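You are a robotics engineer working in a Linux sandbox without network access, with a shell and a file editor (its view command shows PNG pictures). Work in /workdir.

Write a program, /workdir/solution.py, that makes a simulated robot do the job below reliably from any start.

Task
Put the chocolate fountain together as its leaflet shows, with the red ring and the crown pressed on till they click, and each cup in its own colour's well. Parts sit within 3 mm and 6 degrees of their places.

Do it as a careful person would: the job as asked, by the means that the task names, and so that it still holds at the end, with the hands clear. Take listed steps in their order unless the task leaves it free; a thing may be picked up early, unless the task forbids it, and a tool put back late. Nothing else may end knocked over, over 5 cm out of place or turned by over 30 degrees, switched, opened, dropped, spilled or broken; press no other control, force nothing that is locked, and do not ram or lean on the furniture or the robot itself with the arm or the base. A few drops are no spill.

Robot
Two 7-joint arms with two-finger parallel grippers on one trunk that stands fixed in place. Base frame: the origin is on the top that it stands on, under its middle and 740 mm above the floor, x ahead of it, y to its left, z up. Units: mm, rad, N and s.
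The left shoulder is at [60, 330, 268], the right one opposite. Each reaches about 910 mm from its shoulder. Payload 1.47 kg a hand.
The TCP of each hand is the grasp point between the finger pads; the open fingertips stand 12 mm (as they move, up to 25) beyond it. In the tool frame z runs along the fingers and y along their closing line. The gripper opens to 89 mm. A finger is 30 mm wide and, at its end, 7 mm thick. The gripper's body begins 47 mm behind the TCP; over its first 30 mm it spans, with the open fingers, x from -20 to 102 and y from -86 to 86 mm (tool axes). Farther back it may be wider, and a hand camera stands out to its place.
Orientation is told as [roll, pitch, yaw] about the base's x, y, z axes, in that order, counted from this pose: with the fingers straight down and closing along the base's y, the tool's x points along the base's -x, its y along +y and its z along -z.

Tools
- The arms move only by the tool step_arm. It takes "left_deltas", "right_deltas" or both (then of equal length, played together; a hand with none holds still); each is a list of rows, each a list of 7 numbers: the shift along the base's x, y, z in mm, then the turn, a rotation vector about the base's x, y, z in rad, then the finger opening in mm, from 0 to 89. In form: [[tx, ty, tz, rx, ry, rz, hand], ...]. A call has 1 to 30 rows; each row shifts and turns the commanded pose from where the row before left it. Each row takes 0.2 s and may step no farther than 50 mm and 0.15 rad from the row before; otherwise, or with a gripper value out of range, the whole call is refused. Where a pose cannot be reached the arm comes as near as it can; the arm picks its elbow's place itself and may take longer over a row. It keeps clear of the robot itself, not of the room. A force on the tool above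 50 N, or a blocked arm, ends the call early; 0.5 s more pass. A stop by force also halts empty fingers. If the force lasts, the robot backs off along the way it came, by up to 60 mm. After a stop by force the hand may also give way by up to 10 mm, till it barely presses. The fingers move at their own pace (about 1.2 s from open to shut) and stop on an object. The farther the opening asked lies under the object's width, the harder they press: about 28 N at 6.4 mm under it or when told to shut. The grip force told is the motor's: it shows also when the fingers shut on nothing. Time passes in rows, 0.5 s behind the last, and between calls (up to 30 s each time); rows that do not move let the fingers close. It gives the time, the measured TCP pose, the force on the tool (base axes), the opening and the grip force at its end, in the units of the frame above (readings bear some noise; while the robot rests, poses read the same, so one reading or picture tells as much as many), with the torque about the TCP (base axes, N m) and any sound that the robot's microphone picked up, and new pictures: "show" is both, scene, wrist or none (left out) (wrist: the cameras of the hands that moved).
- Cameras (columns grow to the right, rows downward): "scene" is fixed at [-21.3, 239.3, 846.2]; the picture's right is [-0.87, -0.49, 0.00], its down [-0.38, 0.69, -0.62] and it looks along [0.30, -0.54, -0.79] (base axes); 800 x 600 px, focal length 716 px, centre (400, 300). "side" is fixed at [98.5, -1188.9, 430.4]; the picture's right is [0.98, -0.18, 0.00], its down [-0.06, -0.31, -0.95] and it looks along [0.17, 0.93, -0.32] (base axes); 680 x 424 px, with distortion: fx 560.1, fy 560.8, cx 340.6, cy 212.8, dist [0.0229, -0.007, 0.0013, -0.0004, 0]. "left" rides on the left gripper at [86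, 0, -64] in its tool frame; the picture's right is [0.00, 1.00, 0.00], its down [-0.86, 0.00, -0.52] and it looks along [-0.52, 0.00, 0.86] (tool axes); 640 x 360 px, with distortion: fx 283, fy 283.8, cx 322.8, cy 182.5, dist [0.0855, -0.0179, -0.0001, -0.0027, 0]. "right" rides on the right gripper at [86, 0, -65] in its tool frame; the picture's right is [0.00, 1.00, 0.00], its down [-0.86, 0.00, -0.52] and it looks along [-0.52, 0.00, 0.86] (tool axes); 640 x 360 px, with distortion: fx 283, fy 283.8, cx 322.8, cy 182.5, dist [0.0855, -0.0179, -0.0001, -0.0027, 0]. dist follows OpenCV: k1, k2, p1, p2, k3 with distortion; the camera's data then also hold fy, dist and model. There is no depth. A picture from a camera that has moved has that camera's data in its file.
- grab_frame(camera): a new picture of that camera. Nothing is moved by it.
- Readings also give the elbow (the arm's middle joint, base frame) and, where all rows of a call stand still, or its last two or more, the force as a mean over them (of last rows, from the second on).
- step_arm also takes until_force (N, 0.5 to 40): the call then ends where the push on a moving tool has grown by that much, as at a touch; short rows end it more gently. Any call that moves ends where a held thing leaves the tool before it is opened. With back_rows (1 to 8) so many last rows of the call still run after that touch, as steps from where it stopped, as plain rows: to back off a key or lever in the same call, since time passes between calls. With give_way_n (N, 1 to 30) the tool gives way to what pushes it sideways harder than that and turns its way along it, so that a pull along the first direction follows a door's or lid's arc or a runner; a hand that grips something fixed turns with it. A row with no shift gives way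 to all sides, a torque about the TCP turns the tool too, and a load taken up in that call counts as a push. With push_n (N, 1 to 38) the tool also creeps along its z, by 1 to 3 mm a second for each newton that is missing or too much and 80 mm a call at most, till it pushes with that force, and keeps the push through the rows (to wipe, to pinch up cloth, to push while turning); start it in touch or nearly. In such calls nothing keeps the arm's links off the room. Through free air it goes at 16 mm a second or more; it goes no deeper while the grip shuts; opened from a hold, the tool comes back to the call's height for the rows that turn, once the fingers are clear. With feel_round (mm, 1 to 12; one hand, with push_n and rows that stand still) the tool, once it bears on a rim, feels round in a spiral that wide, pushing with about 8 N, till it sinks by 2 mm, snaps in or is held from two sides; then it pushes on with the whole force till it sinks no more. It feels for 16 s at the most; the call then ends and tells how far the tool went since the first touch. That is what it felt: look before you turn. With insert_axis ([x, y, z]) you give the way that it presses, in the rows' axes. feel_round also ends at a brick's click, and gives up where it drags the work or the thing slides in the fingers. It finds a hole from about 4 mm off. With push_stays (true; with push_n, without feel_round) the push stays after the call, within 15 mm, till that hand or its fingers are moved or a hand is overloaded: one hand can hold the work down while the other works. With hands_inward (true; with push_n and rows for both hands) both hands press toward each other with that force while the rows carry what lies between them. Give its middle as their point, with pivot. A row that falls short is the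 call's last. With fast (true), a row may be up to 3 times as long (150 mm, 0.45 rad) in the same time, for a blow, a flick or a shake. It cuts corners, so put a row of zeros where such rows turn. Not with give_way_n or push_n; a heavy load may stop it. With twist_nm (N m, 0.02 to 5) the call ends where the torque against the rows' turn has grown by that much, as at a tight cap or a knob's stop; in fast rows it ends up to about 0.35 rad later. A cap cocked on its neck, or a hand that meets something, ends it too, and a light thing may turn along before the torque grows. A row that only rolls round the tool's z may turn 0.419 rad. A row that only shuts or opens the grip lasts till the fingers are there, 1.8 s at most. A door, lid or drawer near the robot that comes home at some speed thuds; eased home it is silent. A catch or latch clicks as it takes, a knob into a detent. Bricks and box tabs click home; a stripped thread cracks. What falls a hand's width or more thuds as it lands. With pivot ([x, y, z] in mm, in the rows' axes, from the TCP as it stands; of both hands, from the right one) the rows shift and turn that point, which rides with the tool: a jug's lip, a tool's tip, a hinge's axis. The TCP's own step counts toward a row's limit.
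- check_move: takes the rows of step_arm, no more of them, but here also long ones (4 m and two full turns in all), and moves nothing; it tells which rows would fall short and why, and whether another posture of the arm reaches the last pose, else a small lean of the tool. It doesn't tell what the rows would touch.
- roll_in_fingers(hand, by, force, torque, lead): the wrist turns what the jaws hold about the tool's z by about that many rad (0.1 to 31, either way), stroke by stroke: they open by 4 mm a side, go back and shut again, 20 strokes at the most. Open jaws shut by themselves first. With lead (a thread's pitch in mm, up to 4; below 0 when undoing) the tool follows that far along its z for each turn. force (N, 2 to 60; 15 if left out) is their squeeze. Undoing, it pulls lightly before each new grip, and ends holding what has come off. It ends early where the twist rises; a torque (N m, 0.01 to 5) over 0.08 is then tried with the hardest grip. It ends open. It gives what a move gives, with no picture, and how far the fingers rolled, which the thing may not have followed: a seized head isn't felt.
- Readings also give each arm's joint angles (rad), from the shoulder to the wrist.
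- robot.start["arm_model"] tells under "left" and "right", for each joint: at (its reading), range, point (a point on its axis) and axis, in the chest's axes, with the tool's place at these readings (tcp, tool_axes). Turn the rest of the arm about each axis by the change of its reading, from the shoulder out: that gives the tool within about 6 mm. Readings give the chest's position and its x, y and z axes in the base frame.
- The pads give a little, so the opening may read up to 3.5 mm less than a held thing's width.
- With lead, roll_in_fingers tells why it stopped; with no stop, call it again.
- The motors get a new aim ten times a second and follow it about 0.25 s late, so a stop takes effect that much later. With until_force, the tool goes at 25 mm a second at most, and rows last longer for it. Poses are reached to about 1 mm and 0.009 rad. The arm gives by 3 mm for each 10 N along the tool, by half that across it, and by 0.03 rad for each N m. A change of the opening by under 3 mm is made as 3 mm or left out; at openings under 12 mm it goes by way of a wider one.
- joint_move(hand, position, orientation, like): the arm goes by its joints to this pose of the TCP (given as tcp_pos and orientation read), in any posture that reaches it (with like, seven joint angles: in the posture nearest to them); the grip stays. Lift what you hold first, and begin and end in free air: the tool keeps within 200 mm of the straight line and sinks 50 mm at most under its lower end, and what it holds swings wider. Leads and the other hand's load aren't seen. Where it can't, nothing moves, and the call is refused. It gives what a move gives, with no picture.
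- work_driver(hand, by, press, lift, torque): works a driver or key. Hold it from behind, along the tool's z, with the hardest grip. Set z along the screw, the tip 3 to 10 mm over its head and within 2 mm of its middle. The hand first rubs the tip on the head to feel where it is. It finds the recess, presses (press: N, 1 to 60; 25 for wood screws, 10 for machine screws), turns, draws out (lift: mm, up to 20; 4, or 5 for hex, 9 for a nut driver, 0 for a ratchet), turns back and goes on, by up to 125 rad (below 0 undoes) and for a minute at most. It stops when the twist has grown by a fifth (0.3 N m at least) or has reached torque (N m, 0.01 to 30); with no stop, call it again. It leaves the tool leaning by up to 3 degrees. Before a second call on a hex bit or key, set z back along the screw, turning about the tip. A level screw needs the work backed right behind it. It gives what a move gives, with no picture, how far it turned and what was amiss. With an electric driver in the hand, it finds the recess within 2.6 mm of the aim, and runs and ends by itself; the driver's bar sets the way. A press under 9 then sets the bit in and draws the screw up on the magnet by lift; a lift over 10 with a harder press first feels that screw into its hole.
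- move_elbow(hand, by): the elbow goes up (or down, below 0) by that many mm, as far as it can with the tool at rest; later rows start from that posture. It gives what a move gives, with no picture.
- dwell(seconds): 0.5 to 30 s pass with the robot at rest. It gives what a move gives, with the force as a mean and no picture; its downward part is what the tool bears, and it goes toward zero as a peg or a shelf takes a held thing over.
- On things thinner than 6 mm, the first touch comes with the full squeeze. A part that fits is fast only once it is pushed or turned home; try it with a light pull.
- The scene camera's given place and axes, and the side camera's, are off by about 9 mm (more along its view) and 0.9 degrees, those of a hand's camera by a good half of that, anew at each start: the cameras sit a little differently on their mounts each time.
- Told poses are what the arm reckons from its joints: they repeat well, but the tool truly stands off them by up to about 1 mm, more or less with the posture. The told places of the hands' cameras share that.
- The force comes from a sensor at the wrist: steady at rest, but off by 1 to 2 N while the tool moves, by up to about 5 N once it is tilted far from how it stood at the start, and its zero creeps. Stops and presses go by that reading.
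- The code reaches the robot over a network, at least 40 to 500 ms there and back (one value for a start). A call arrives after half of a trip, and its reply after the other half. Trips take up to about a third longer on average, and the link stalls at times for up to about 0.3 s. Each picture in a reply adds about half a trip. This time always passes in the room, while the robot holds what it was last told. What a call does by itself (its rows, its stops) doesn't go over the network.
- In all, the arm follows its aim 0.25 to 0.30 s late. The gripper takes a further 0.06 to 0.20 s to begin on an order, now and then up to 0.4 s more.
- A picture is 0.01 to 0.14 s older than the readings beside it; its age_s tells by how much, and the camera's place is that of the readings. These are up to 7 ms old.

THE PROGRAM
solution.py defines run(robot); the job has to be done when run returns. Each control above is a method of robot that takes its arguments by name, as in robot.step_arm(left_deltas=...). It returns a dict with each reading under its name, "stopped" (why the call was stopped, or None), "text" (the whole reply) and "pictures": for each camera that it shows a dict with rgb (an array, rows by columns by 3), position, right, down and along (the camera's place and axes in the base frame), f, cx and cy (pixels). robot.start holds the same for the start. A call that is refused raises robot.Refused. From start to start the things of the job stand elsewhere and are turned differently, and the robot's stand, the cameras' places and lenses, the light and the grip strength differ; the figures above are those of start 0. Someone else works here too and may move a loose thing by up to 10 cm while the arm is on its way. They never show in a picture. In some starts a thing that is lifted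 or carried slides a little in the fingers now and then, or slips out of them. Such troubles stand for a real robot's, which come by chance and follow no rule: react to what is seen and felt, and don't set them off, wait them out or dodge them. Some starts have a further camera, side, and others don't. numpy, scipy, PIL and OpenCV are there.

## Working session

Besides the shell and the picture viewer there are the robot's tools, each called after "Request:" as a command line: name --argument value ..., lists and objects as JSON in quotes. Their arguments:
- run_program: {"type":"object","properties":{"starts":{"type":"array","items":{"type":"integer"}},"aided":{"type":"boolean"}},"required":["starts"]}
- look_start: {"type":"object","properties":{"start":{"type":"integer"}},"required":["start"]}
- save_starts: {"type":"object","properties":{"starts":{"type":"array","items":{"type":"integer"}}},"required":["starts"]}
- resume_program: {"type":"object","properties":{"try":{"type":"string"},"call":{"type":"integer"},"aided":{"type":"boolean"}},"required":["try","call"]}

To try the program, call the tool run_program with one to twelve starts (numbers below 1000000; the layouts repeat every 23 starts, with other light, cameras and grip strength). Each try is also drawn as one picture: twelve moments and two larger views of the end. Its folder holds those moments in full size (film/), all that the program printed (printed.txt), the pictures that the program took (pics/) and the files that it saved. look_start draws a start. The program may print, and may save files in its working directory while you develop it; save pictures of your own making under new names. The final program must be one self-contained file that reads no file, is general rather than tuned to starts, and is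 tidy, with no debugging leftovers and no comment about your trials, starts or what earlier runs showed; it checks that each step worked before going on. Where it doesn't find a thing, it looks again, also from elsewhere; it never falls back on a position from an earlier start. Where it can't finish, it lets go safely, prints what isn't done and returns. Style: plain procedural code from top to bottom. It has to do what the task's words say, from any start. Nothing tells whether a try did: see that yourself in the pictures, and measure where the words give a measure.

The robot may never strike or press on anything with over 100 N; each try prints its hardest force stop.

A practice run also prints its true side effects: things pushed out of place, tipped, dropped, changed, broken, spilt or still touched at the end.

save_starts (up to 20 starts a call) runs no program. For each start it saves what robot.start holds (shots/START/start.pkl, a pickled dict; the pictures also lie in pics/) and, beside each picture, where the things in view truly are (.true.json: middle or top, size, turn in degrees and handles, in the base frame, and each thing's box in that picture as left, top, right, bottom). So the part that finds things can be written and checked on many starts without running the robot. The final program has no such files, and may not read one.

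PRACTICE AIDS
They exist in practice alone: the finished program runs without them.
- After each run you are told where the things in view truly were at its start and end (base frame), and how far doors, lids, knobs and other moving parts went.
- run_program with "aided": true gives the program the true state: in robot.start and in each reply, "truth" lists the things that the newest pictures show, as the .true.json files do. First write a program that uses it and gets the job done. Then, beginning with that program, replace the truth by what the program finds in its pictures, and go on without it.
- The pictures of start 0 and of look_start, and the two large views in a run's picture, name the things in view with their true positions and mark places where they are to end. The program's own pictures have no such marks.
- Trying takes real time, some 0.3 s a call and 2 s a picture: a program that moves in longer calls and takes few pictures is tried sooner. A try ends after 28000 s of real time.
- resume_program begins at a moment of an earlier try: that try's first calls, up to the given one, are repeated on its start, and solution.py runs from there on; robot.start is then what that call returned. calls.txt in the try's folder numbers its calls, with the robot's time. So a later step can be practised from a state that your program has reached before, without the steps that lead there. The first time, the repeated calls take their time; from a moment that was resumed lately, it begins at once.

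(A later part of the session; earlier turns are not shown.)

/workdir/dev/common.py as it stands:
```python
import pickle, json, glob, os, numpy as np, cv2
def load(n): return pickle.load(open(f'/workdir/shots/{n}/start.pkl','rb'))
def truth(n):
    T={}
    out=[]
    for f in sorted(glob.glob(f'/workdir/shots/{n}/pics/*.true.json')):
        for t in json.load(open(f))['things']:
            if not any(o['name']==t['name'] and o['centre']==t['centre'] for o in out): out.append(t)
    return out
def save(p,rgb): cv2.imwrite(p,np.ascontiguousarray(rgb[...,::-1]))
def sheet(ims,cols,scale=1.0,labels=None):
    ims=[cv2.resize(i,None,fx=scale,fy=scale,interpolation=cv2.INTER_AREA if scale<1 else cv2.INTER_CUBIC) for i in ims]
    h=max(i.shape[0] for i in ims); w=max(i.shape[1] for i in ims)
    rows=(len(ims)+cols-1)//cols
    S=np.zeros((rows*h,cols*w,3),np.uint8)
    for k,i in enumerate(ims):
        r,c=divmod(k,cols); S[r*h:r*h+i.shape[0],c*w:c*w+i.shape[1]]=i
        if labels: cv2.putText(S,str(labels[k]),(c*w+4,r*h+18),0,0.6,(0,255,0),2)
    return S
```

```bash
cd /workdir; cat src/b_vision.py; cat dev/build.py dev/devlog.py dev/n.sh
```

```text
from a_motion import *  # DEV

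# ---------------------------------------------------------------- the parts' shapes

# Sections (radius, height) of the turned parts; each begins with the inner and outer edge of its upper rim.
SECTION = {
    "base": [(17, 75), (17, 50), (58, 50), (62.5, 0), (0, 0), (0, 75)],
    "well": [(20.4, 19), (24.2, 19), (24, 0), (0, 0), (0, 11), (20.3, 11)],
    "bowl": [(63, 28), (66, 28), (63.5, 11.5), (53, 0), (21, 0), (17.2, 4), (17.2, 16), (21, 16), (21, 4), (49, 4),
             (60.5, 14)],
    "ring": [(17.2, 9.5), (22, 9), (21.6, 0), (17.2, 1)],
    "auger": [(4, 122), (4, 102), (5.5, 102), (5.5, 14), (12.5, 14), (12.5, 0), (0, 0), (0, 122)],
    "tower": [(14.3, 136), (17.3, 135), (17.3, 111), (20.3, 110.5), (20.3, 83), (23.3, 82.5), (23.3, 53), (26.3, 52),
              (26.2, 0), (14.3, 0)],
    "large tier": [(23.9, 27), (27.3, 27), (27.3, 15.5), (48, 9.2), (51.8, 0), (23.9, 12.6)],
    "medium tier": [(20.9, 27), (24.3, 27), (24.3, 15.5), (39, 9.2), (42.8, 0), (20.9, 12.6)],
    "small tier": [(17.9, 27), (21.3, 27), (21.3, 15.5), (31, 9.2), (34.8, 0), (17.9, 12.6)],
    "crown": [(21.8, 24), (24.9, 24), (21, 12), (21, 0), (18, 0), (7.6, 12), (18, 12.5)],
    "cup": [(16.75, 34), (20.1, 34), (20, 0), (0, 0), (0, 6), (16.75, 6)],
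}
BULK = {"base": [(62.5, 50), (17, 87)], "tower": [(26.3, 53), (23.3, 83), (20.3, 111), (17.3, 136)],
        "auger": [(13, 100), (5, 122)], "large tier": [(52, 14), (27.3, 27)], "medium tier": [(43, 14), (24.3, 27)],
        "small tier": [(35, 14), (21.3, 27)]}
SEAT = {"bowl": 50, "ring": 66, "auger": 76, "tower": 54, "large tier": 94, "medium tier": 124, "small tier": 152,
        "crown": 182, "cup": 10.5}
CUPS = ["pink cup", "yellow cup", "teal cup"]
LEAFLET = np.array([166, 210, 265])
WELL_RADIUS, WELL_ANGLES = 94, np.radians([-40, 0, 40])
FLIGHT_RADIUS, FLIGHT_PITCH, FLIGHT_THICKNESS, FLIGHT_ENDS = 13.1, 20, 2.2, (17, 98)


def heading(angle):
    return np.stack([np.cos(angle), np.sin(angle), 0 * np.asarray(angle)], -1)


def pieces_of(name, spin):
    """The turned pieces of a thing: their shapes and where they stand."""
    pieces = [(shape_of(name), np.zeros(3))]
    if name == "base":
        pieces += [("well", WELL_RADIUS * heading(spin + angle)) for angle in WELL_ANGLES]
        pieces += [(shape_of(part), seat_of(part, spin)) for part in state["fitted"]]
    return pieces


def seat_of(name, spin):
    """Where a part's foot belongs, from the middle of the base's foot."""
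    aside = WELL_RADIUS * heading(spin + state["wells"][name]) if name in CUPS else 0
    return aside + SEAT[shape_of(name)] * UP


def shape_of(name):
    return "cup" if name.endswith("cup") else name


def height_of(name):
    return max(z for _, z in SECTION[shape_of(name)])


def inside(shape, points, spin):
    radius, height = np.hypot(points[..., 0], points[..., 1]), points[..., 2]
    drawn = cv2.fillPoly(np.zeros((600, 300), np.uint8), [np.int32(4 * np.array(SECTION[shape]) + [0, 8])], 1)
    solid = drawn[np.int32(4 * height + 8).clip(0, 599), np.int32(4 * radius).clip(0, 299)] > 0
    if shape == "auger":
        wound = height - FLIGHT_PITCH * (np.arctan2(points[..., 1], points[..., 0]) - spin) / (2 * np.pi)
        solid |= (radius < FLIGHT_RADIUS) & (height < FLIGHT_ENDS[1]) & (wound % FLIGHT_PITCH < FLIGHT_THICKNESS)
    return solid


def outline(name, spin, eye):
    """The edges of an upright thing that are seen from the eye: points, tangents, and their shift with its spin."""
    edges = []
    for shape, at in pieces_of(name, spin):
        section = np.array(SECTION[shape], float)
        towards = eye - at
        for (r, z), (r2, z2) in zip(section, np.roll(section, -1, 0)):
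            angle = np.linspace(0, 2 * np.pi, int(9 * np.sqrt(r)), endpoint=False)
            edges.append((at + r * heading(angle) + z * UP, heading(angle + np.pi / 2), np.cross(UP, at)))
            if z - z2 < 8:
                continue
            grazing = (r + (r2 - r) * (towards[2] - z) / (z2 - z)) / (np.hypot(*towards[:2]) + 1e-6)
            for side in (1, -1) if abs(grazing) < 1 else ():
                out = heading(np.arctan2(towards[1], towards[0]) + side * np.arccos(grazing))
                line = np.linspace(r * out + z * UP, r2 * out + z2 * UP, int((z - z2) / 4) + 2)
                edges.append((at + line[1:-1], line[1] - line[0], np.cross(UP, at)))
    if name == "auger":
        height, rise = np.arange(*FLIGHT_ENDS, 0.6), FLIGHT_PITCH / (2 * np.pi)
        angle = spin + height / rise
        for lift in (0, FLIGHT_THICKNESS):
            edges.append((FLIGHT_RADIUS * heading(angle) + (height[:, None] + lift) * UP,
                          heading(angle + np.pi / 2) + rise / FLIGHT_RADIUS * UP, -rise * UP))
    points, tangents, drift = (np.vstack([edge[k] + 0 * edge[0] for edge in edges]) for k in range(3))
    rays = (eye - points) / np.linalg.norm(eye - points, axis=1, keepdims=True)
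    seen = np.ones(len(points), bool)
    for shape, at in pieces_of(name, spin):
        along = points[:, None] - at + rays[:, None] * np.arange(1.5, 120, 1.5)[:, None]
        seen &= ~inside(shape, along * [1.02, 1.02, 1], spin).any(1)
    return points[seen], tangents[seen], drift[seen]


def leaflet_outline(spin):
    corners = np.array([(0, -1, 0), (0, 1, 0), (1, 1, 1), (1, -1, 1)]) * LEAFLET @ turn(2, spin).T
    points = np.vstack([np.linspace(a, b, 42)[1:-1] for a, b in zip(corners, np.roll(corners, -1, 0))])
    return points, np.repeat(np.roll(corners, -1, 0) - corners, 40, 0) / 300, np.cross(UP, points)


# ---------------------------------------------------------------- pictures

def edge_field(colours):
    """Edge strength and direction at each pixel, as a vector at twice the angle of the gradient."""
    gx, gy = cv2.Sobel(colours, -1, 1, 0) / 8, cv2.Sobel(colours, -1, 0, 1) / 8
    xx, yy, xy = (product @ np.ones(3, np.float32) for product in (gx * gx, gy * gy, gx * gy))
    return np.dstack([xx - yy, 2 * xy]) / (xx + yy + 0.02 ** 2)[..., None] ** 0.75


def make_view(picture, tcp, axes, opening):
    colours = cv2.GaussianBlur(np.log(picture["rgb"].astype(np.float32) + 12), (0, 0), 0.7)
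    hand = carried(np.vstack([finger_balls(opening) + [0, 0, 0, 1], palm_balls(opening)[[0, 1, 8, 9]]]), tcp, axes)
    return dict(lens=[picture["f"], picture.get("fy", picture["f"]), picture["cx"], picture["cy"]],
                dist=np.array(picture.get("dist", np.zeros(5)), float), eye=np.array(picture["position"], float),
                axes=np.array([picture[k] for k in ("right", "down", "along")], float).T,
                colours=colours, edges=edge_field(colours), hand=hand)


def camera_pose(view, mount=None):
    """The camera's place and axes, corrected for how it sits on its mount."""
    mount = state["mount"] if mount is None else mount
    return view["eye"] + view["axes"] @ mount[:3], view["axes"] @ Rotation.from_rotvec(mount[3:]).as_matrix()


def project(view, points, mount=None):
    eye, axes = camera_pose(view, mount)
    local = (points - eye) @ axes
    x, y = np.moveaxis((local[..., :2] / np.maximum(local[..., 2:], 1)).clip(-1.4, 1.4), -1, 0)
    (k1, k2, p1, p2, k3), (fx, fy, cx, cy), r = view["dist"], view["lens"], x * x + y * y
    return np.stack([cx + fx * (x * k + 2 * p1 * x * y + p2 * (r + 2 * x * x)),
                     cy + fy * (y * k + p1 * (r + 2 * y * y) + 2 * p2 * x * y)], -1)


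def sample(image, pixels):
    return cv2.remap(image, np.atleast_2d(pixels[..., 0]).astype(np.float32),
                     np.atleast_2d(pixels[..., 1]).astype(np.float32), cv2.INTER_LINEAR)


def open_area(view):
    """1 where the picture is not covered by the hand."""
    eye, axes = camera_pose(view)
    area = np.zeros(view["edges"].shape[:2], np.float32)
    area[2:-2, 2:-2] = 1
    depth = (view["hand"][:, :3] - eye) @ axes[:, 2]
    pixels = project(view, view["hand"][:, :3])
    radii = view["lens"][0] * view["hand"][:, 3] / np.maximum(depth, 30)
    for group in (np.r_[:17], np.r_[17:34], np.r_[12:17, 34, 35], np.r_[29:34, 36, 37]):
        rims = pixels[group, None] + radii[group, None, None] * heading(np.arange(12) * np.pi / 6)[:, :2]
        cv2.fillConvexPoly(area, cv2.convexHull(np.int32(rims.reshape(-1, 2))), 0)
    if "load" in view:
        cv2.fillConvexPoly(area, cv2.convexHull(np.int32(project(view, view["load"]))), 0)
    return area


def pivot_of(name):
    return 0.7 * SECTION.get(shape_of(name), [(0, 0)])[0][1] * UP


def posed(name, place, change):
    """A place (origin, axes, spin) shifted along and tilted about its own axes, and spun."""
    origin, axes, spin = place
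    tilted = axes @ turn(0, change[3]) @ turn(1, change[4])
    return origin + axes @ change[:3] + (axes - tilted) @ pivot_of(name), tilted, spin + change[5]


def expected_edges(view, name, place):
    """Where a thing's edges should show, their directions, and how they move with its place."""
    origin, axes, spin = place
    eye = (camera_pose(view)[0] - origin) @ axes
    points, tangents, drift = leaflet_outline(spin) if name == "leaflet" else outline(name, spin, eye)
    pixels = project(view, origin + points @ axes.T)
    shifts = [tangents, *np.eye(3), *np.cross(np.eye(3)[:2, None], points - pivot_of(name)), drift]
    moves = np.array([project(view, origin + (points + 1e-3 * s) @ axes.T) - pixels for s in shifts]) / 1e-3
    angle = 2 * np.arctan2(moves[0, :, 1], moves[0, :, 0])
    seen = sample(open_area(view), pixels)[0] > 0.9
    return pixels[seen], -heading(angle[seen])[:, :2].astype(np.float32), moves[1:, seen], len(pixels)


def edge_support(view, expected, changes):
    """For each change of place and each edge point, how strongly the picture shows that edge."""
    pixels, directions, moves, _ = expected
    field = sample(view["edges"], np.float32(pixels) + np.tensordot(np.float32(changes), np.float32(moves), 1))
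    return field[..., 0] * directions[:, 0] + field[..., 1] * directions[:, 1]


def share_seen(view, expected, change):
    """The share of a thing's edges that show; it counts for less if most are out of sight, unless behind a load."""
    count = len(expected[0]) if "load" in view else max(len(expected[0]), 0.6 * expected[3])
    return np.tanh(edge_support(view, expected, change) / 0.2).sum() / count if len(expected[0]) > 25 else 0


def fit(views, name, place, span):
    """Fits a thing's edges to the pictures, within the span of shifts, tilts and spin.

    Returns its place and, for each picture, the share of its edges that show there."""
    random, span = state["random"], np.array(span, float)
    for scale, count in ((1, 40 * np.prod(1 + span[:3]) * np.prod(1 + 10 * span[3:]) / 5), (0.1, 100)):
        terms = [(view, expected_edges(view, name, place)) for view in views]
        usable = [(view, expected) for view, expected in terms if len(expected[0]) > 25]
        if not usable:
            return place, np.zeros(len(views))
        changes = random.uniform(-scale, scale, (int(np.clip(count, 100, 12000)), 6)) * span
        for spread in scale * 0.1 * 0.5 ** np.arange(6):
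            support = np.hstack([sum(edge_support(*term, some).sum(1) for term in usable)
                                 for some in np.array_split(changes, len(changes) // 1000 + 1)])
            support /= sum(len(expected[0]) for _, expected in usable)
            best = changes[np.argsort(0.03 * ((changes / (span + 1e-9))[:, :5] ** 2).sum(1) - support)[:10]]
            changes = np.vstack([best, np.repeat(best, 15, 0) + random.normal(0, spread, (150, 6)) * span])
        place = posed(name, place, best[0])
    return place, np.array([share_seen(view, expected, best[:1]) for view, expected in terms])


# ---------------------------------------------------------------- finding things

TABLE = (-60, 660, -760, 260)
CELL = 1.5
HUES = {"ring": 2, "pink cup": -17, "yellow cup": 47, "teal cup": 177, "base": 20, "tower": 20}
TELLING_EDGES = {"base": (0, 2), "bowl": (0, 1), "ring": (0, 1), "large tier": (0, 1, 3), "medium tier": (0, 1, 3),
                 "small tier": (0, 1, 3), "crown": (0, 1, 5), "cup": (0, 1), "tower": (0, 1), "auger": ()}


def upright(point, spin=0.0):
    return np.array(point, float), np.eye(3), spin


def table_colour(views):
    points = np.stack(np.meshgrid(np.arange(100, 430, 8), np.arange(-550, 100, 8), 0), -1).reshape(-1, 3)
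    return np.median(np.vstack([sample(view["colours"], project(view, points))[0][
        sample(open_area(view), project(view, points))[0] > 0.9] for view in views]), 0)


def likeness(colours, name):
    """How nearly each colour has the hue of this thing, from 0 to 1."""
    red, green, blue = np.moveaxis(colours - state["table colour"], -1, 0)
    a, b = red - (green + blue) / 2, 0.866 * (green - blue)
    off = (np.degrees(np.arctan2(b, a)) - HUES[name] + 180) % 360 - 180
    return np.clip(np.hypot(a, b) / 0.1 - 1, 0, 1) * np.clip(2 - np.abs(off) / (20 if "teal" in name else 7), 0, 1)


def plan_pixels(view, region, height):
    """For each cell of the region, the pixel that shows it at this height."""
    xs, ys = np.arange(region[0], region[1], 8 * CELL), np.arange(region[2], region[3], 8 * CELL)
    coarse = project(view, np.stack(np.meshgrid(xs + 3.5 * CELL, ys + 3.5 * CELL, height), -1)[:, :, 0])
    return cv2.resize(np.float32(coarse), None, fx=8, fy=8)


def ring_kernel(radius, width=1.0):
    """A thin ring of cells that sums to 1, and twice the angle of each cell."""
    x, y = CELL * np.mgrid[-int(radius / CELL + 3):int(radius / CELL + 3) + 1,
                           -int(radius / CELL + 3):int(radius / CELL + 3) + 1][::-1]
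    ring = np.exp(-0.5 * ((np.hypot(x, y) - radius) / width) ** 2)
    return np.float32(ring / ring.sum()), np.float32(2 * np.arctan2(y, x))


def evidence(view, name, region):
    """For each cell of the region, how much the picture looks as if the thing stood there."""
    section, area, terms = SECTION[shape_of(name)], open_area(view), []
    for radius, height in (section[k] for k in TELLING_EDGES[shape_of(name)]):
        pixels = plan_pixels(view, region, height)
        field = edge_field(sample(view["colours"], pixels))
        field *= (sample(area, pixels) / (cv2.magnitude(field[..., 0], field[..., 1]) + 0.15))[..., None]
        ring, angle = ring_kernel(radius)
        terms.append(cv2.filter2D(field[..., 0], -1, ring * np.cos(angle))
                     + cv2.filter2D(field[..., 1], -1, ring * np.sin(angle)))
    if name == "auger":
        light = (view["colours"][..., 0] - state["table colour"][0]).clip(-0.1, 0.4)
        contrasts = []
        for height in (25, 45, 65, 85):
            pixels = plan_pixels(view, region, height)
            plan = sample(light, pixels)
            contrast = cv2.filter2D(plan, -1, ring_kernel(5, 3)[0]) - cv2.filter2D(plan, -1, ring_kernel(21, 2)[0])
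            contrasts.append(np.tanh(contrast / 0.2) * sample(area, pixels))
        return (np.mean(contrasts, 0) + np.min(contrasts, 0)) / 2
    score = np.mean(terms, 0)
    if name in HUES:
        hue = likeness(view["colours"], name) * area
        rings = {"base": [(40, 50)], "tower": [(15, 20), (15, 60), (15, 100)]}.get(name, [np.mean(section[:2], 0)])
        score = 0.5 * score + 0.4 * np.min([cv2.filter2D(sample(hue, plan_pixels(view, region, height)), -1,
                                                         ring_kernel(radius)[0]) for radius, height in rings], 0)
    return score


def likely_spots(views, name, region, slack, count, taken=()):
    """The likeliest points of the table for a thing, outside those taken; the pictures may disagree by the slack."""
    near = cv2.getStructuringElement(cv2.MORPH_ELLIPSE, (2 * int(slack / CELL) + 1,) * 2)
    maps = np.sort([cv2.dilate(evidence(view, name, region), near) for view in views], 0)
    score = cv2.GaussianBlur(maps[-2:].mean(0), (0, 0), 1 + slack / 4)
    for x, y, radius, _ in taken:
        cv2.circle(score, (int((x - region[0]) / CELL), int((y - region[2]) / CELL)), int((radius + 8) / CELL), -1, -1)
    spots = []
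    for _ in range(count):
        column, row = cv2.minMaxLoc(score)[3]
        spots.append(np.array([region[0] + CELL * column, region[2] + CELL * row, 0]))
        cv2.circle(score, (column, row), 25, -1, -1)
    return spots


def span_for(name, shift):
    return [shift, shift, 0, 0, 0, {"auger": np.pi, "base": 0.07, "leaflet": 0.04}.get(name, 0)]


def hue_share(view, name, place):
    """How much of a thing's upper rim shows its own colour, or no strong colour if it is of steel."""
    if name in ("base", "tower", "auger"):
        return 1
    radius, height = np.mean(SECTION[shape_of(name)][:2], 0)
    pixels = project(view, place[0] + (radius * heading(np.arange(0, 6.2, 0.2)) + height * UP) @ place[1].T)
    seen = sample(open_area(view), pixels)[0] > 0.9
    colours = sample(view["colours"], pixels)[0]
    right = likeness(colours, name) if name in HUES else np.ptp(colours - state["table colour"], axis=1) < 0.25
    return right[seen].sum() / max(seen.sum(), 5)


def quality_of(views, name, place, shares):
    """How well a thing shows, by its edges and its colour, in the two best pictures."""
    return np.mean(sorted(share * min(0.4 + hue_share(view, name, place), 1) for view, share in zip(views, shares))[-2:] or 0)


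def rate(views, name, place, shift):
    """Fits a thing that stands upright; returns how well it shows, and its place."""
    place, shares = fit(views, name, place, span_for(name, shift))
    return quality_of(views, name, place, shares), place


def note_sightings(views, name, place, shift):
    """Notes the ray along which each picture shows a thing that stands still, to calibrate the camera by."""
    height = 45 if name == "base" else SECTION[shape_of(name)][0][1]
    for view in views:
        found, share = fit([view], name, place, span_for(name, shift))
        if share[0] > 0.6 and name != "auger":
            eye, axes = camera_pose(view)
            point = found[0] + height * UP
            state["sightings"].append((f"{name} {state['surveys']}", view["eye"], view["axes"], (point - eye) @ axes, point))


def calibrate():
    """Finds how the camera must sit on its mount for all sightings of each thing to agree."""
    if not state["sightings"]:
        return
    keys, eyes, axes, rays, points = (np.array(column) for column in zip(*state["sightings"]))
    _, first, mark = np.unique(keys, return_index=True, return_inverse=True)
    spread = np.hypot(0.4, 0.0015 * np.linalg.norm(rays, axis=1, keepdims=True))

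    def errors(x):
        eye = eyes + axes @ x[:3]
        ray = np.einsum("nij,nj->ni", axes, Rotation.from_rotvec(x[3:6] / 500).apply(rays))
        hit = eye[:, :2] + ray[:, :2] * ((points[:, 2] - eye[:, 2]) / ray[:, 2])[:, None]
        return np.r_[((hit - (points[first, :2] + x[6:].reshape(-1, 2))[mark]) / spread).ravel(), x[:6] / 10]

    x = np.r_[state["mount"] * [1, 1, 1, 500, 500, 500], np.zeros(2 * len(first))]
    for loss in ("soft_l1", "cauchy"):
        x = least_squares(errors, x, loss=loss, f_scale=2, ftol=1e-5).x
    state["mount"] = x[:6] / [1, 1, 1, 500, 500, 500]
    state["residual"] = np.sqrt(np.median(errors(x) ** 2))  # DEV


def find_base(views):
    spot = likely_spots(views, "base", TABLE, 9, 1)[0]
    around = np.arange(0, 2 * np.pi, 0.03)
    tint = 0
    for view in views:
        pixels = project(view, spot + WELL_RADIUS * heading(around[:, None] + WELL_ANGLES)[:, :, None] + 19 * UP
                         + 22 * heading(np.arange(0, 6.2, 0.4))).reshape(len(around), -1, 2)
        colours = sample(view["colours"], pixels)
        tint = tint + sum(likeness(colours, cup) for cup in CUPS).mean(1)
    return upright(spot, around[np.argmax(gaussian_filter1d(tint, 6, mode="wrap"))])


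def match_wells(views, base):
    """Which way each cup's well lies from the base's middle well, by the wells' colours."""
    rims = (base[0] + WELL_RADIUS * heading(base[2] + WELL_ANGLES)[:, None] + 19 * UP
            + 22.3 * heading(np.arange(0, 6.2, 0.2)))
    tints = sum(np.array([likeness(sample(view["colours"], project(view, rims)), cup).mean(1) for cup in CUPS])
                for view in views)
    return dict(zip(CUPS, WELL_ANGLES[linear_sum_assignment(-tints)[1]]))


def find_leaflet(views):
    fits = [fit(views, "leaflet", upright((x, y, 0)), span_for("leaflet", 25))
            for x in range(420, 600, 45) for y in range(-550, -100, 45)]
    return max(fits, key=lambda found: np.sum(found[1] ** 2))


def cylinders_of(name, place):
    """Upright cylinders (x, y, radius, top) that hold a thing."""
    found = []
    for shape, at in pieces_of(name, place[2]):
        section = np.array(SECTION[shape], float)
        x, y, z = place[0] + at
        found += [(x, y, *size) for size in BULK.get(shape, [section.max(0)]) + np.array([0, z])]
    return found


def find_parts(views, names, taken):
    """Where the named parts stand on the table; the likeliest reading of each spot wins."""
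    rated = [(*rate(views, name, upright(spot), 6), name)
             for name in names for spot in likely_spots(views, name, TABLE, 3, 6, taken)]
    state['rated'] = rated  # DEV
    found = {}
    for quality, place, name in sorted(rated, key=lambda item: -item[0]):
        if quality > 0.45 and name not in found and all(np.linalg.norm(place[0] - other[0]) > 35 for other in found.values()):
            found[name] = place
    return found
import sys,re
final=len(sys.argv)>1 and sys.argv[1]=='final'
out=[]
for f in ('a_motion','b_vision','c_job'):
    for l in open(f'/workdir/src/{f}.py').read().split('\n'):
        if re.match(r'from (a_motion|b_vision) import',l): continue
        if l.startswith('from devlog') and not final: l="import sys; sys.path.insert(0,'/workdir/dev'); from devlog import *"
        if final and l.rstrip().endswith('# DEV'): continue
        if '# FINAL ' in l:
            if not final: continue
            l=l.replace('# FINAL ','')
        if not final and 'print("   ' in l: l=l.replace('print(','note(')
        out.append(l)
s=re.sub(r'\n{4,}','\n\n\n','\n'.join(out)).rstrip()+'\n'
open('/workdir/solution.py','w').write(s); compile(s,'solution.py','exec'); print(s.count('\n'),'lines')
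import pickle, numpy as np, sys, copy
LOG=[]; trace=[]; LINES=[]
def _state():
    f=sys._getframe(1)
    while 'state' not in f.f_globals: f=f.f_back
    return f.f_globals['state']
def fmt(x):
    if isinstance(x,(float,np.floating)): return '%.2f'%x
    if isinstance(x,np.ndarray): return '['+' '.join('%.1f'%v for v in x.ravel())+']'
    if isinstance(x,tuple): return '('+' '.join(map(fmt,x))+')'
    return str(x)
def note(*a):
    s=_state(); line='%3d %4.0f '%(len(LOG)-1,s['reading']['clock'])+' '.join(map(fmt,a)); LINES.append(line)
    if s.get('loud'): print(line)
    else: open('notes.txt','a').write(line+'\n')
def mount():
    s=_state(); return (s['mount']*[1,1,1,500,500,500],s.get('residual'))
def record(r):
    s=_state(); p=dict(r['pictures']['right']); p.update(tag=sys._getframe(2).f_code.co_name,state={k:v for k,v in r.items() if k not in('pictures',)},truth=r.get('truth'),
        mem=copy.deepcopy({k:v for k,v in s.items() if k in('mount','base','wells','loose','fitted','hold','leaflets','table colour')}))
    import cv2; p['png']=cv2.imencode('.jpg',p.pop('rgb'),[cv2.IMWRITE_JPEG_QUALITY,98])[1]
    LOG.append(p)
def dump():
    import resource,time
    note('end rss',resource.getrusage(0).ru_maxrss//1024,'cpu',time.process_time())
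    pickle.dump(LOG,open('log.pkl','wb'))
#!/bin/bash
# brief notes: only what is unusual
awk '
/ seen /{ if ($4>=0.6) next }
/ held /{ if ($4>=0.55) { gsub(/[\[\]]/," "); if ($5*$5+$6*$6+$7*$7<9 && $8*$8<0.003) next } }
/ fountain /{ if ($4>=0.6) next }
/ lean 0 12.00/{ printf "%s ",$3; next }
/ seated /{ if ($4>=0.55) next }
/ lowered /{ t=$0; gsub(/[\[\]]/," ",t); split(t,a," "); if (a[7]<2.5 && a[7]>-2.5 || a[4]=="False") next }
/ (study|stand) /{next}
/^ *[0-9]+ +[0-9]+        /{ next }
/^(chest|the right tool|stopped in)/{next}
{ sub(/; the commanded pose is now the measured one/,""); print substr($0,1,170) }' "$1/notes.txt"
```

```bash
cd /workdir; cat dev/track.py dev/plan.py; for r in runs/021_start*; do echo "== $r: $(grep -c survey $r/notes.txt) surveys; $(grep ' lean ' $r/notes.txt | awk '{printf "%s ", $3}') | $(tail -1 $r/notes.txt)"; done
```

```text
from vis import *
def track(run,name,lo=0,hi=999):
    L=pickle.load(open(f'/workdir/runs/{run}/log.pkl','rb')); last=None
    for i,l in enumerate(L):
        if not lo<=i<=hi: continue
        s=[(t['centre'],t['tilt'],t['yaw']) for t in l['truth'] or [] if name in t['name']]
        if s and s!=last: print('  ',i,round(l['state']['clock']),l['tag'],s,'tcp',l['state']['right_tcp_pos'],l['state']['right_gripper_width']); last=s
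if __name__=='__main__':
    track(sys.argv[1],sys.argv[2],*map(int,sys.argv[3:]))
from vis import *
from c_job import *
import c_job, devlog, time
def setup(r):
    L=pickle.load(open(f'/workdir/runs/{r}/log.pkl','rb')); T=truths(L); state.update(reading=dict(L[2]['state']),fitted=[],shunned=np.zeros(36))
    q=L[2]['state']['left_joint angles']; state['left arm']=np.vstack([arm_balls(q,'left'),carried(palm_balls(89),*tool_pose('left'))])[::2]
    cups=iter(CUPS); state['loose']={}; lf=None
    for n,xy,spin,_ in T:
        if n=='base': state['base']=flat(*xy,0,spin)
        elif n=='leaflet': lf=xy
        else: state['loose'][next(cups) if n=='cup' else n]=flat(*xy)
    state['leaflets']=[(lf[0]-101,lf[1],220),(lf[0]-101,lf[1]+1000,400)]
out=[]; c_job.note=lambda *a: out.append(a)
if __name__=='__main__':
  for r in SURVEYS[int(sys.argv[1])::int(sys.argv[2])]:
    setup(r); t0=time.process_time()
    st=roomier_stand(); o=out[-1]; s='L%2d '%(int(r[9:])%23)+'%s>%s %3d %3d %5.2f'%(o[1].astype(int),o[2].astype(int),*o[3:])+('*' if st else ' ')
    if st:
        if plan_grasp('base',state['base'][0]) is None: s+=' NOBASE'
        state['base']=flat(*st[0],state['base'][2]+st[1])
    H=[]
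    for n in STACK+cups_in_turn():
        if n in state['loose']:
            p=plan_grasp(n,state['loose'][n][0])
            if p is None: s+=' %s NONE'%n[:2]
            else:
                if out[-1][3]<8 or out[-1][2] not in (0,0.7): s+=' %s %.2g/%.0f'%(n[:2],*out[-1][2:])
                tcp,ax=tool_for(state['loose'][n][0],p[1]); q=follow(p[0][None],tcp[None],ax[None])[0]
                c=plan_carry(n,q,np.zeros(1),seat_station(n))
                if c is None or c[4] is None: s+=' %s NOPATH'%n[:2]
                else: H.append(np.mean((c[4][1]+c[4][2]@state['hold'][0])[:,2]))
                if c: state['reading']['right_joint angles']=c[1]
            del state['loose'][n]
        state['fitted'].append(n)
    print(s,'| h%.0f %.0fs'%(np.mean(H),time.process_time()-t0),flush=True)
== runs/021_start47: 1 surveys; bowl ring auger tower large medium small crown pink yellow teal  |  80  724 end rss 229 cpu 50.47
== runs/021_start48: 1 surveys; bowl ring auger tower large medium small crown pink yellow teal  |  80  718 end rss 217 cpu 50.83
== runs/021_start49: 4 surveys; base bowl ring ring ring auger tower large medium small crown crown pink yellow teal  | 130 1092 end rss 246 cpu 123.84
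== runs/021_start50: 5 surveys; base bowl ring  |  80  532 end rss 233 cpu 136.31
== runs/021_start51: 2 surveys; bowl ring auger tower large medium small crown pink yellow yellow teal  |  97 1144 end rss 234 cpu 77.39
== runs/021_start52: 5 surveys; bowl ring  |  74  519 end rss 233 cpu 137.42
== runs/021_start53: 2 surveys; base bowl ring auger tower large medium medium small crown pink yellow teal  | 103  958 end rss 227 cpu 71.14
== runs/021_start54: 2 surveys; base bowl ring auger tower large medium small crown pink yellow yellow teal  | 105 1386 end rss 228 cpu 76.60
== runs/021_start55: 6 surveys; bowl ring auger tower large large medium small crown pink yellow teal  | 140 1162 end rss 235 cpu 135.63
== runs/021_start56: 2 surveys; base bowl ring auger tower large medium small crown pink yellow teal teal  | 107 1784 end rss 229 cpu 83.81
== runs/021_start57: 2 surveys; bowl ring auger tower large medium small crown pink pink yellow teal  |  99 1284 end rss 227 cpu 77.40
```

```bash
cd /workdir; ls runs/021_start55 runs/021_start55/film | head -40; cat shots/3/pics/000_scene.true.json | head -c 2500
```

```text
runs/021_start55:
calls.txt
film
film.png
log.pkl
notes.txt
pics
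printed.txt
solution.py

runs/021_start55/film:
00_0s.png
01_37s.png
02_100s.png
03_145s.png
04_203s.png
05_279s.png
06_345s.png
07_488s.png
08_676s.png
09_835s.png
10_977s.png
11_1162s.png
{"time_s": 0.0, "things": [{"name": "fountain base", "centre": [231.0, -309.0, 44.0], "size": [169.0, 182.0, 87.0], "yaw": -98.0, "tilt": 0, "foot_top_z": [0.0, 87.0], "box": [388, 286, 498, 383]}, {"name": "fountain bowl", "centre": [182.0, -90.0, 14.0], "size": [132.0, 132.0, 28.0], "yaw": -152.0, "tilt": 0, "foot_top_z": [0.0, 28.0], "box": [537, 313, 624, 388]}, {"name": "fountain auger", "centre": [352.0, -549.0, 61.0], "size": [26.0, 27.0, 122.0], "yaw": -109.0, "tilt": 0, "foot_top_z": [0.0, 122.0], "box": [252, 300, 278, 355]}, {"name": "fountain tower", "centre": [232.0, -617.0, 68.0], "size": [53.0, 53.0, 136.0], "yaw": -94.0, "tilt": 0, "foot_top_z": [0.0, 136.0], "box": [245, 220, 286, 295]}, {"name": "large fountain tier", "centre": [134.0, -503.0, 14.0], "size": [104.0, 104.0, 27.0], "yaw": -65.0, "tilt": 0, "foot_top_z": [0.0, 27.0], "box": [324, 240, 382, 285]}, {"name": "medium fountain tier", "centre": [345.0, -146.0, 14.0], "size": [86.0, 86.0, 27.0], "yaw": 3.0, "tilt": 0, "foot_top_z": [0.0, 27.0], "box": [485, 405, 544, 459]}, {"name": "small fountain tier", "centre": [395.0, -260.0, 14.0], "size": [70.0, 70.0, 27.0], "yaw": -92.0, "tilt": 0, "foot_top_z": [0.0, 27.0], "box": [405, 411, 453, 456]}, {"name": "topping cup", "centre": [420.0, -573.0, 17.0], "size": [40.0, 40.0, 34.0], "yaw": 148.0, "tilt": 0, "foot_top_z": [0.0, 34.0], "box": [216, 355, 247, 388]}, {"name": "topping cup", "centre": [318.0, -460.0, 17.0], "size": [40.0, 40.0, 34.0], "yaw": -90.0, "tilt": 0, "foot_top_z": [0.0, 34.0], "box": [314, 327, 342, 360]}, {"name": "topping cup", "centre": [503.0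, -140.0, 17.0], "size": [40.0, 40.0, 34.0], "yaw": -81.0, "tilt": 0, "foot_top_z": [0.0, 34.0], "box": [471, 511, 504, 551]}, {"name": "sealing ring", "centre": [359.0, -6.0, 5.0], "size": [42.0, 44.0, 10.0], "yaw": 81.0, "tilt": 0, "foot_top_z": [0.0, 10.0], "box": [593, 457, 627, 490]}, {"name": "fountain crown", "centre": [405.0, -381.0, 12.0], "size": [48.0, 50.0, 24.0], "yaw": 51.0, "tilt": 0, "foot_top_z": [0.0, 24.0], "box": [333, 389, 366, 424]}, {"name": "bee guard", "centre": [412.0, 70.0, 7.0], "size": [15.0, 15.0, 14.0], "yaw": -90.0, "tilt": 0, "foot_top_z": [0.0, 14.0], "box": [655, 523, 669, 538]}, {"name": "feeder flower", "centre": [356.0, 62.0, 5.0], "size": [30.0, 30.0, 10.0], "yaw": -39.0, "tilt": 0, "foot_top_z": [0.0, 10.0], "box": [650, 477, 674, 500]}, {"name": "lid", "centre": [720.0, -20.0, 354.0], "size": [32.0, 32.0, 16.0], "yaw": 170.0, "tilt":
```

```bash
cd /workdir; cat dev/vis.py | head -60; grep -h -A1 ' survey ' runs/02[01]*/notes.txt | grep -v survey | grep -o '[a-z][a-z] [-0-9]*,[-0-9]* [0-9.]*/[-0-9.]*' | awk '{split($3,a,"/"); if(!($1 in mn)||a[1]<mn[$1])mn[$1]=a[1]; if(a[2]>mx[$1])mx[$1]=a[2]; s[$1]+=a[1]; n[$1]++} END{for(k in mn) print k, "min",mn[k],"mean",s[k]/n[k],"maxfalse",mx[k],n[k]}'; sed -n 1,60p runs/021_start49/notes.txt | cut -c1-200
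```

```text
import sys; sys.path[:0]=['/workdir/dev','/workdir/src']
from common import *
import b_vision as V
from b_vision import *
def view_of(l):
    s=l['state']; A=Rotation.from_euler('xyz',s['right_orientation']).as_matrix()@FINGERS_DOWN
    v=make_view(l,np.array(s['right_tcp_pos'],float),A,s['right_gripper_width']); v['rgb']=l['rgb']; v['tag']=l.get('tag'); v['truth']=l.get('truth'); v['tcp']=np.array(s['right_tcp_pos'],float); v['tool']=A
    return v
def logs(run):
    L=pickle.load(open(glob.glob(f'/workdir/runs/{run}/log.pkl')[0],'rb'))
    for l in L:
        if 'png' in l: l['rgb']=cv2.imdecode(l['png'],1)
    return L
def draw(v,items,zoom=3,size=None):
    im=cv2.resize(v['rgb'],None,fx=zoom,fy=zoom,interpolation=cv2.INTER_CUBIC); allp=[]
    m=cv2.resize(open_area(v),None,fx=zoom,fy=zoom)<0.5; im[m]=im[m]//2+np.uint8([0,0,60])
    for name,place in items:
        px=expected_edges(v,name,place)[0]; allp.append(px)
        for p in px: cv2.circle(im,tuple(np.int32((p+0.5)*zoom)),1,(0,255,0),-1)
    if size:
        p=np.vstack(allp)
        if len(p)==0: return np.zeros((size,size,3),np.uint8)
        c=((p.max(0)+p.min(0))/2+.5)*zoom; h=int((p.max(0)-p.min(0)).max()*zoom*0.6)+10
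        im=cv2.resize(cv2.getRectSubPix(im,(2*h,2*h),tuple(map(float,c))),(size,size),interpolation=cv2.INTER_AREA)
    return im
def flat(x,y,z=0,spin=0): return (np.array([x,y,z],float),np.eye(3),spin)
SURVEYS=sorted(os.path.basename(p) for p in glob.glob('/workdir/runs/01[89]_start*'))
NAMES={'fountain base':'base','fountain bowl':'bowl','fountain auger':'auger','fountain tower':'tower','large fountain tier':'large tier','medium fountain tier':'medium tier','small fountain tier':'small tier','topping cup':'cup','sealing ring':'ring','fountain crown':'crown','fountain leaflet':'leaflet'}
def truths(L):
    out=[]
    for l in L:
        for t in l['truth'] or []:
            if t['name'] in NAMES and not any(o[0]==NAMES[t['name']] and np.allclose(o[3],t['centre'][:2]) for o in out):
                c=np.array(t['centre'][:2],float); spin=np.radians(t['yaw']-90)
                out.append((NAMES[t['name']],c-28*heading(spin)[:2] if 'base' in t['name'] else c,spin,c))
    return out
state.update(fitted=[],mount=np.zeros(6),surveys=0,sightings=[],wells=dict(zip(CUPS,WELL_ANGLES)))
bo min 0.77 mean 0.835385 maxfalse 0.56 13
ye min 0.93 mean 0.968966 maxfalse 0.57 29
me min 0.88 mean 0.9228 maxfalse 0.68 25
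sm min 0.89 mean 0.9272 maxfalse 0.79 25
cr min 0.83 mean 0.905385 maxfalse 0.87 26
au min 0.56 mean 0.696087 maxfalse 0.49 23
to min 0.77 mean 0.834783 maxfalse 0.37 23
pi min 0.88 mean 0.943333 maxfalse 0.39 27
te min 0.90 mean 0.947667 maxfalse 0.39 30
la min 0.85 mean 0.894583 maxfalse 0.66 24
ri min 0.93 mean 0.974 maxfalse 0.38 15
 11   49 survey 12 0.92 [258.4 -313.5 0.0] 3.01 (468.45 -417.71 220) ([-6.2 3.5 10.3 -0.6 -0.5 2.2] 0.20)
 11   49        ye 319,-460 0.98/0.41 ri 360,-6 0.98/0.38 pi 422,-574 0.97/0.39 cr 406,-382 0.94/0.82 la 135,-504 0.92/0.60 to 233,-618 0.92/0.29 sm 396,-261 0.92/0.72 me 346,-146 0.91/0.59 te 505,-14
 14  100 study 3 [258.6 -313.7 0.0] 3.00 ([-6.3 3.5 10.4 -0.5 -0.5 2.1] 0.21)
 14  100 stand 109.48 140.92 27 -24 -0.25
 14  100 base lean 0 12.00
 15  109    seen 0.89 [-0.2 0.1 0.0]
 16  118    seen 0.84 [0.1 -0.4 0.0]
 17  125    held 0.84 [0.1 1.5 0.0] -0.00 33.70
 17  131    slid [1.8 -1.0 -5.7] None
 20  155 study 3 [286.3 -338.1 0.0] 2.83 ([-6.5 3.5 10.4 -0.5 -0.3 2.1] 0.21)
 20  155 bowl lean 0 12.00
 21  162    seen 0.90 [0.6 0.1 0.0]
 22  168    seen 0.83 [-0.2 0.2 0.0]
 23  175    held 0.83 [-0.6 -0.5 0.0] 0.00 42.00
 24  181    held 0.79 [-0.1 0.3 0.3] 0.00 42.00
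 24  181    fountain 0.78 [0.1 0.0 0.0] 0.00
 25  186    held 0.83 [0.1 -0.1 -0.1] -0.00 42.00
 25  195    lowered True [-0.0 0.0 0.1] 
 26  199    seated 0.74 [0.3 0.0 -0.1]
 26  199 ring lean 0 12.00
 27  210    seen 0.96 [0.1 -0.5 0.0]
 28  218    seen 0.96 [-0.1 -0.1 0.0]
 29  223    held 0.91 [0.3 -0.4 -0.0] -0.00 43.60
 29  227    landed off [-0.1 0.5 0.3 -0.2 0.3 -0.2 0.1] [0.8 -0.6 -0.4 2.5 -0.4 1.1 -2.1] stopped (right hand): the held thing left the tool; the commanded pose is now the measured one
 29  227    go_over failed 15.14 stopped (right hand): the held thing left the tool; the commanded pose is now the measured one
 29  227    lost stopped (right hand): the held thing left the tool; the commanded pose is now the measured one
 41  272 survey 12 0.84 [286.5 -337.9 0.0] 2.83 (468.45 -417.71 220) ([-6.6 3.6 10.4 -0.4 -0.2 2.1] 0.19)
 41  272        ye 319,-460 0.98/0.48 ri 369,-32 0.98/0.38 pi 422,-574 0.97/0.39 cr 407,-382 0.95/0.81 me 346,-146 0.93/0.62 te 505,-141 0.92/0.39 sm 396,-260 0.92/0.75 to 233,-618 0.91/0.28 la 135,-5
 41  272 ring lean 0 12.00
 42  303    seen 0.97 [0.1 0.1 0.0]
 43  308    seen 0.04 [-1.5 -2.9 0.0]
 55  359 survey 12 0.84 [286.4 -338.0 0.0] 2.83 (468.45 -417.71 220) ([-6.6 3.6 10.4 -0.4 -0.1 2.2] 0.19)
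 55  359        ri 435,-27 0.98/0.38 ye 319,-460 0.98/0.48 pi 422,-574 0.96/0.39 cr 407,-382 0.94/0.80 me 346,-146 0.92/0.61 to 233,-618 0.91/0.25 sm 396,-261 0.91/0.74 la 135,-504 0.91/0.65 te 504,-1
 55  359 ring lean 0 12.00
 56  390    seen 0.97 [0.3 -0.2 0.0]
 57  397    seen 0.97 [-0.5 -0.0 0.0]
 58  402    held 0.93 [0.1 0.3 -0.0] 0.00 42.50
 59  412    held 0.88 [-0.1 0.0 2.4] -0.01 41.60
 59  412    fountain 0.81 [0.3 -0.1 0.0] 0.00
 60  416    held 0.90 [0.4 0.1 -0.5] -0.00 41.60
 60  423    lowered True [-0.4 -0.1 1.2] 
 60  429    pressed [286.5 -338.4 62.9]  [[-4.0, -2.0, 17.0], [-2.0, 1.0, 19.0], [-1.0, -0.0, 11.0]] None
 60  444    pressed [288.2 -338.1 77.0] snap [[-0.0, 1.0, 7.0], [-1.0, 1.0, 10.0], [-4.0, 1.0, 16.0]] stopped in row 1 (right hand): the held thing left the tool; the commanded pose is now the measure
 61  447    seated 0.87 [0.5 -0.7 -2.7]
 61  447 auger lean 0 12.00
 62  453    seen 0.82 [0.4 -0.1 0.0]
 63  460    seen 0.65 [-0.3 -0.3 0.0]
 64  469    held 0.70 [-1.1 1.6 -0.0] 0.00 25.30
 65  476    held 0.69 [1.0 -0.4 -0.7] 0.01 25.30
 65  476    fountain 0.89 [-0.7 -0.2 0.0] -0.00
 66  481    held 0.69 [0.1 -0.1 0.1] -0.00 25.30
 66  486    lowered True [0.5 0.0 8.2] 
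 66  490    lowered True [0.6 0.1 8.3] 
 66  493    lowered True [0.6 0.5 8.2] 
 66  498    lowered True [0.1 -0.5 -0.6] 
 66  501    twisted [-0.1 -0.6 -108.1] [9.0 -3.0 -3.0] stopped in row 7 (right hand): the torque grew by the amount asked; the commanded pose is now the measured one
 66  507    twisted [-0.3 -0.7 -130.6] [1.0 1.0 3.0] stopped in row 26 (right hand): the torque grew by the amount asked; the commanded pose is now the measured one
 67  512    seated 0.75 [0.2 0.1 -0.9]
 67  512 tower lean 0 12.00
 68  520    seen 0.89 [-0.3 -0.1 0.0]
```

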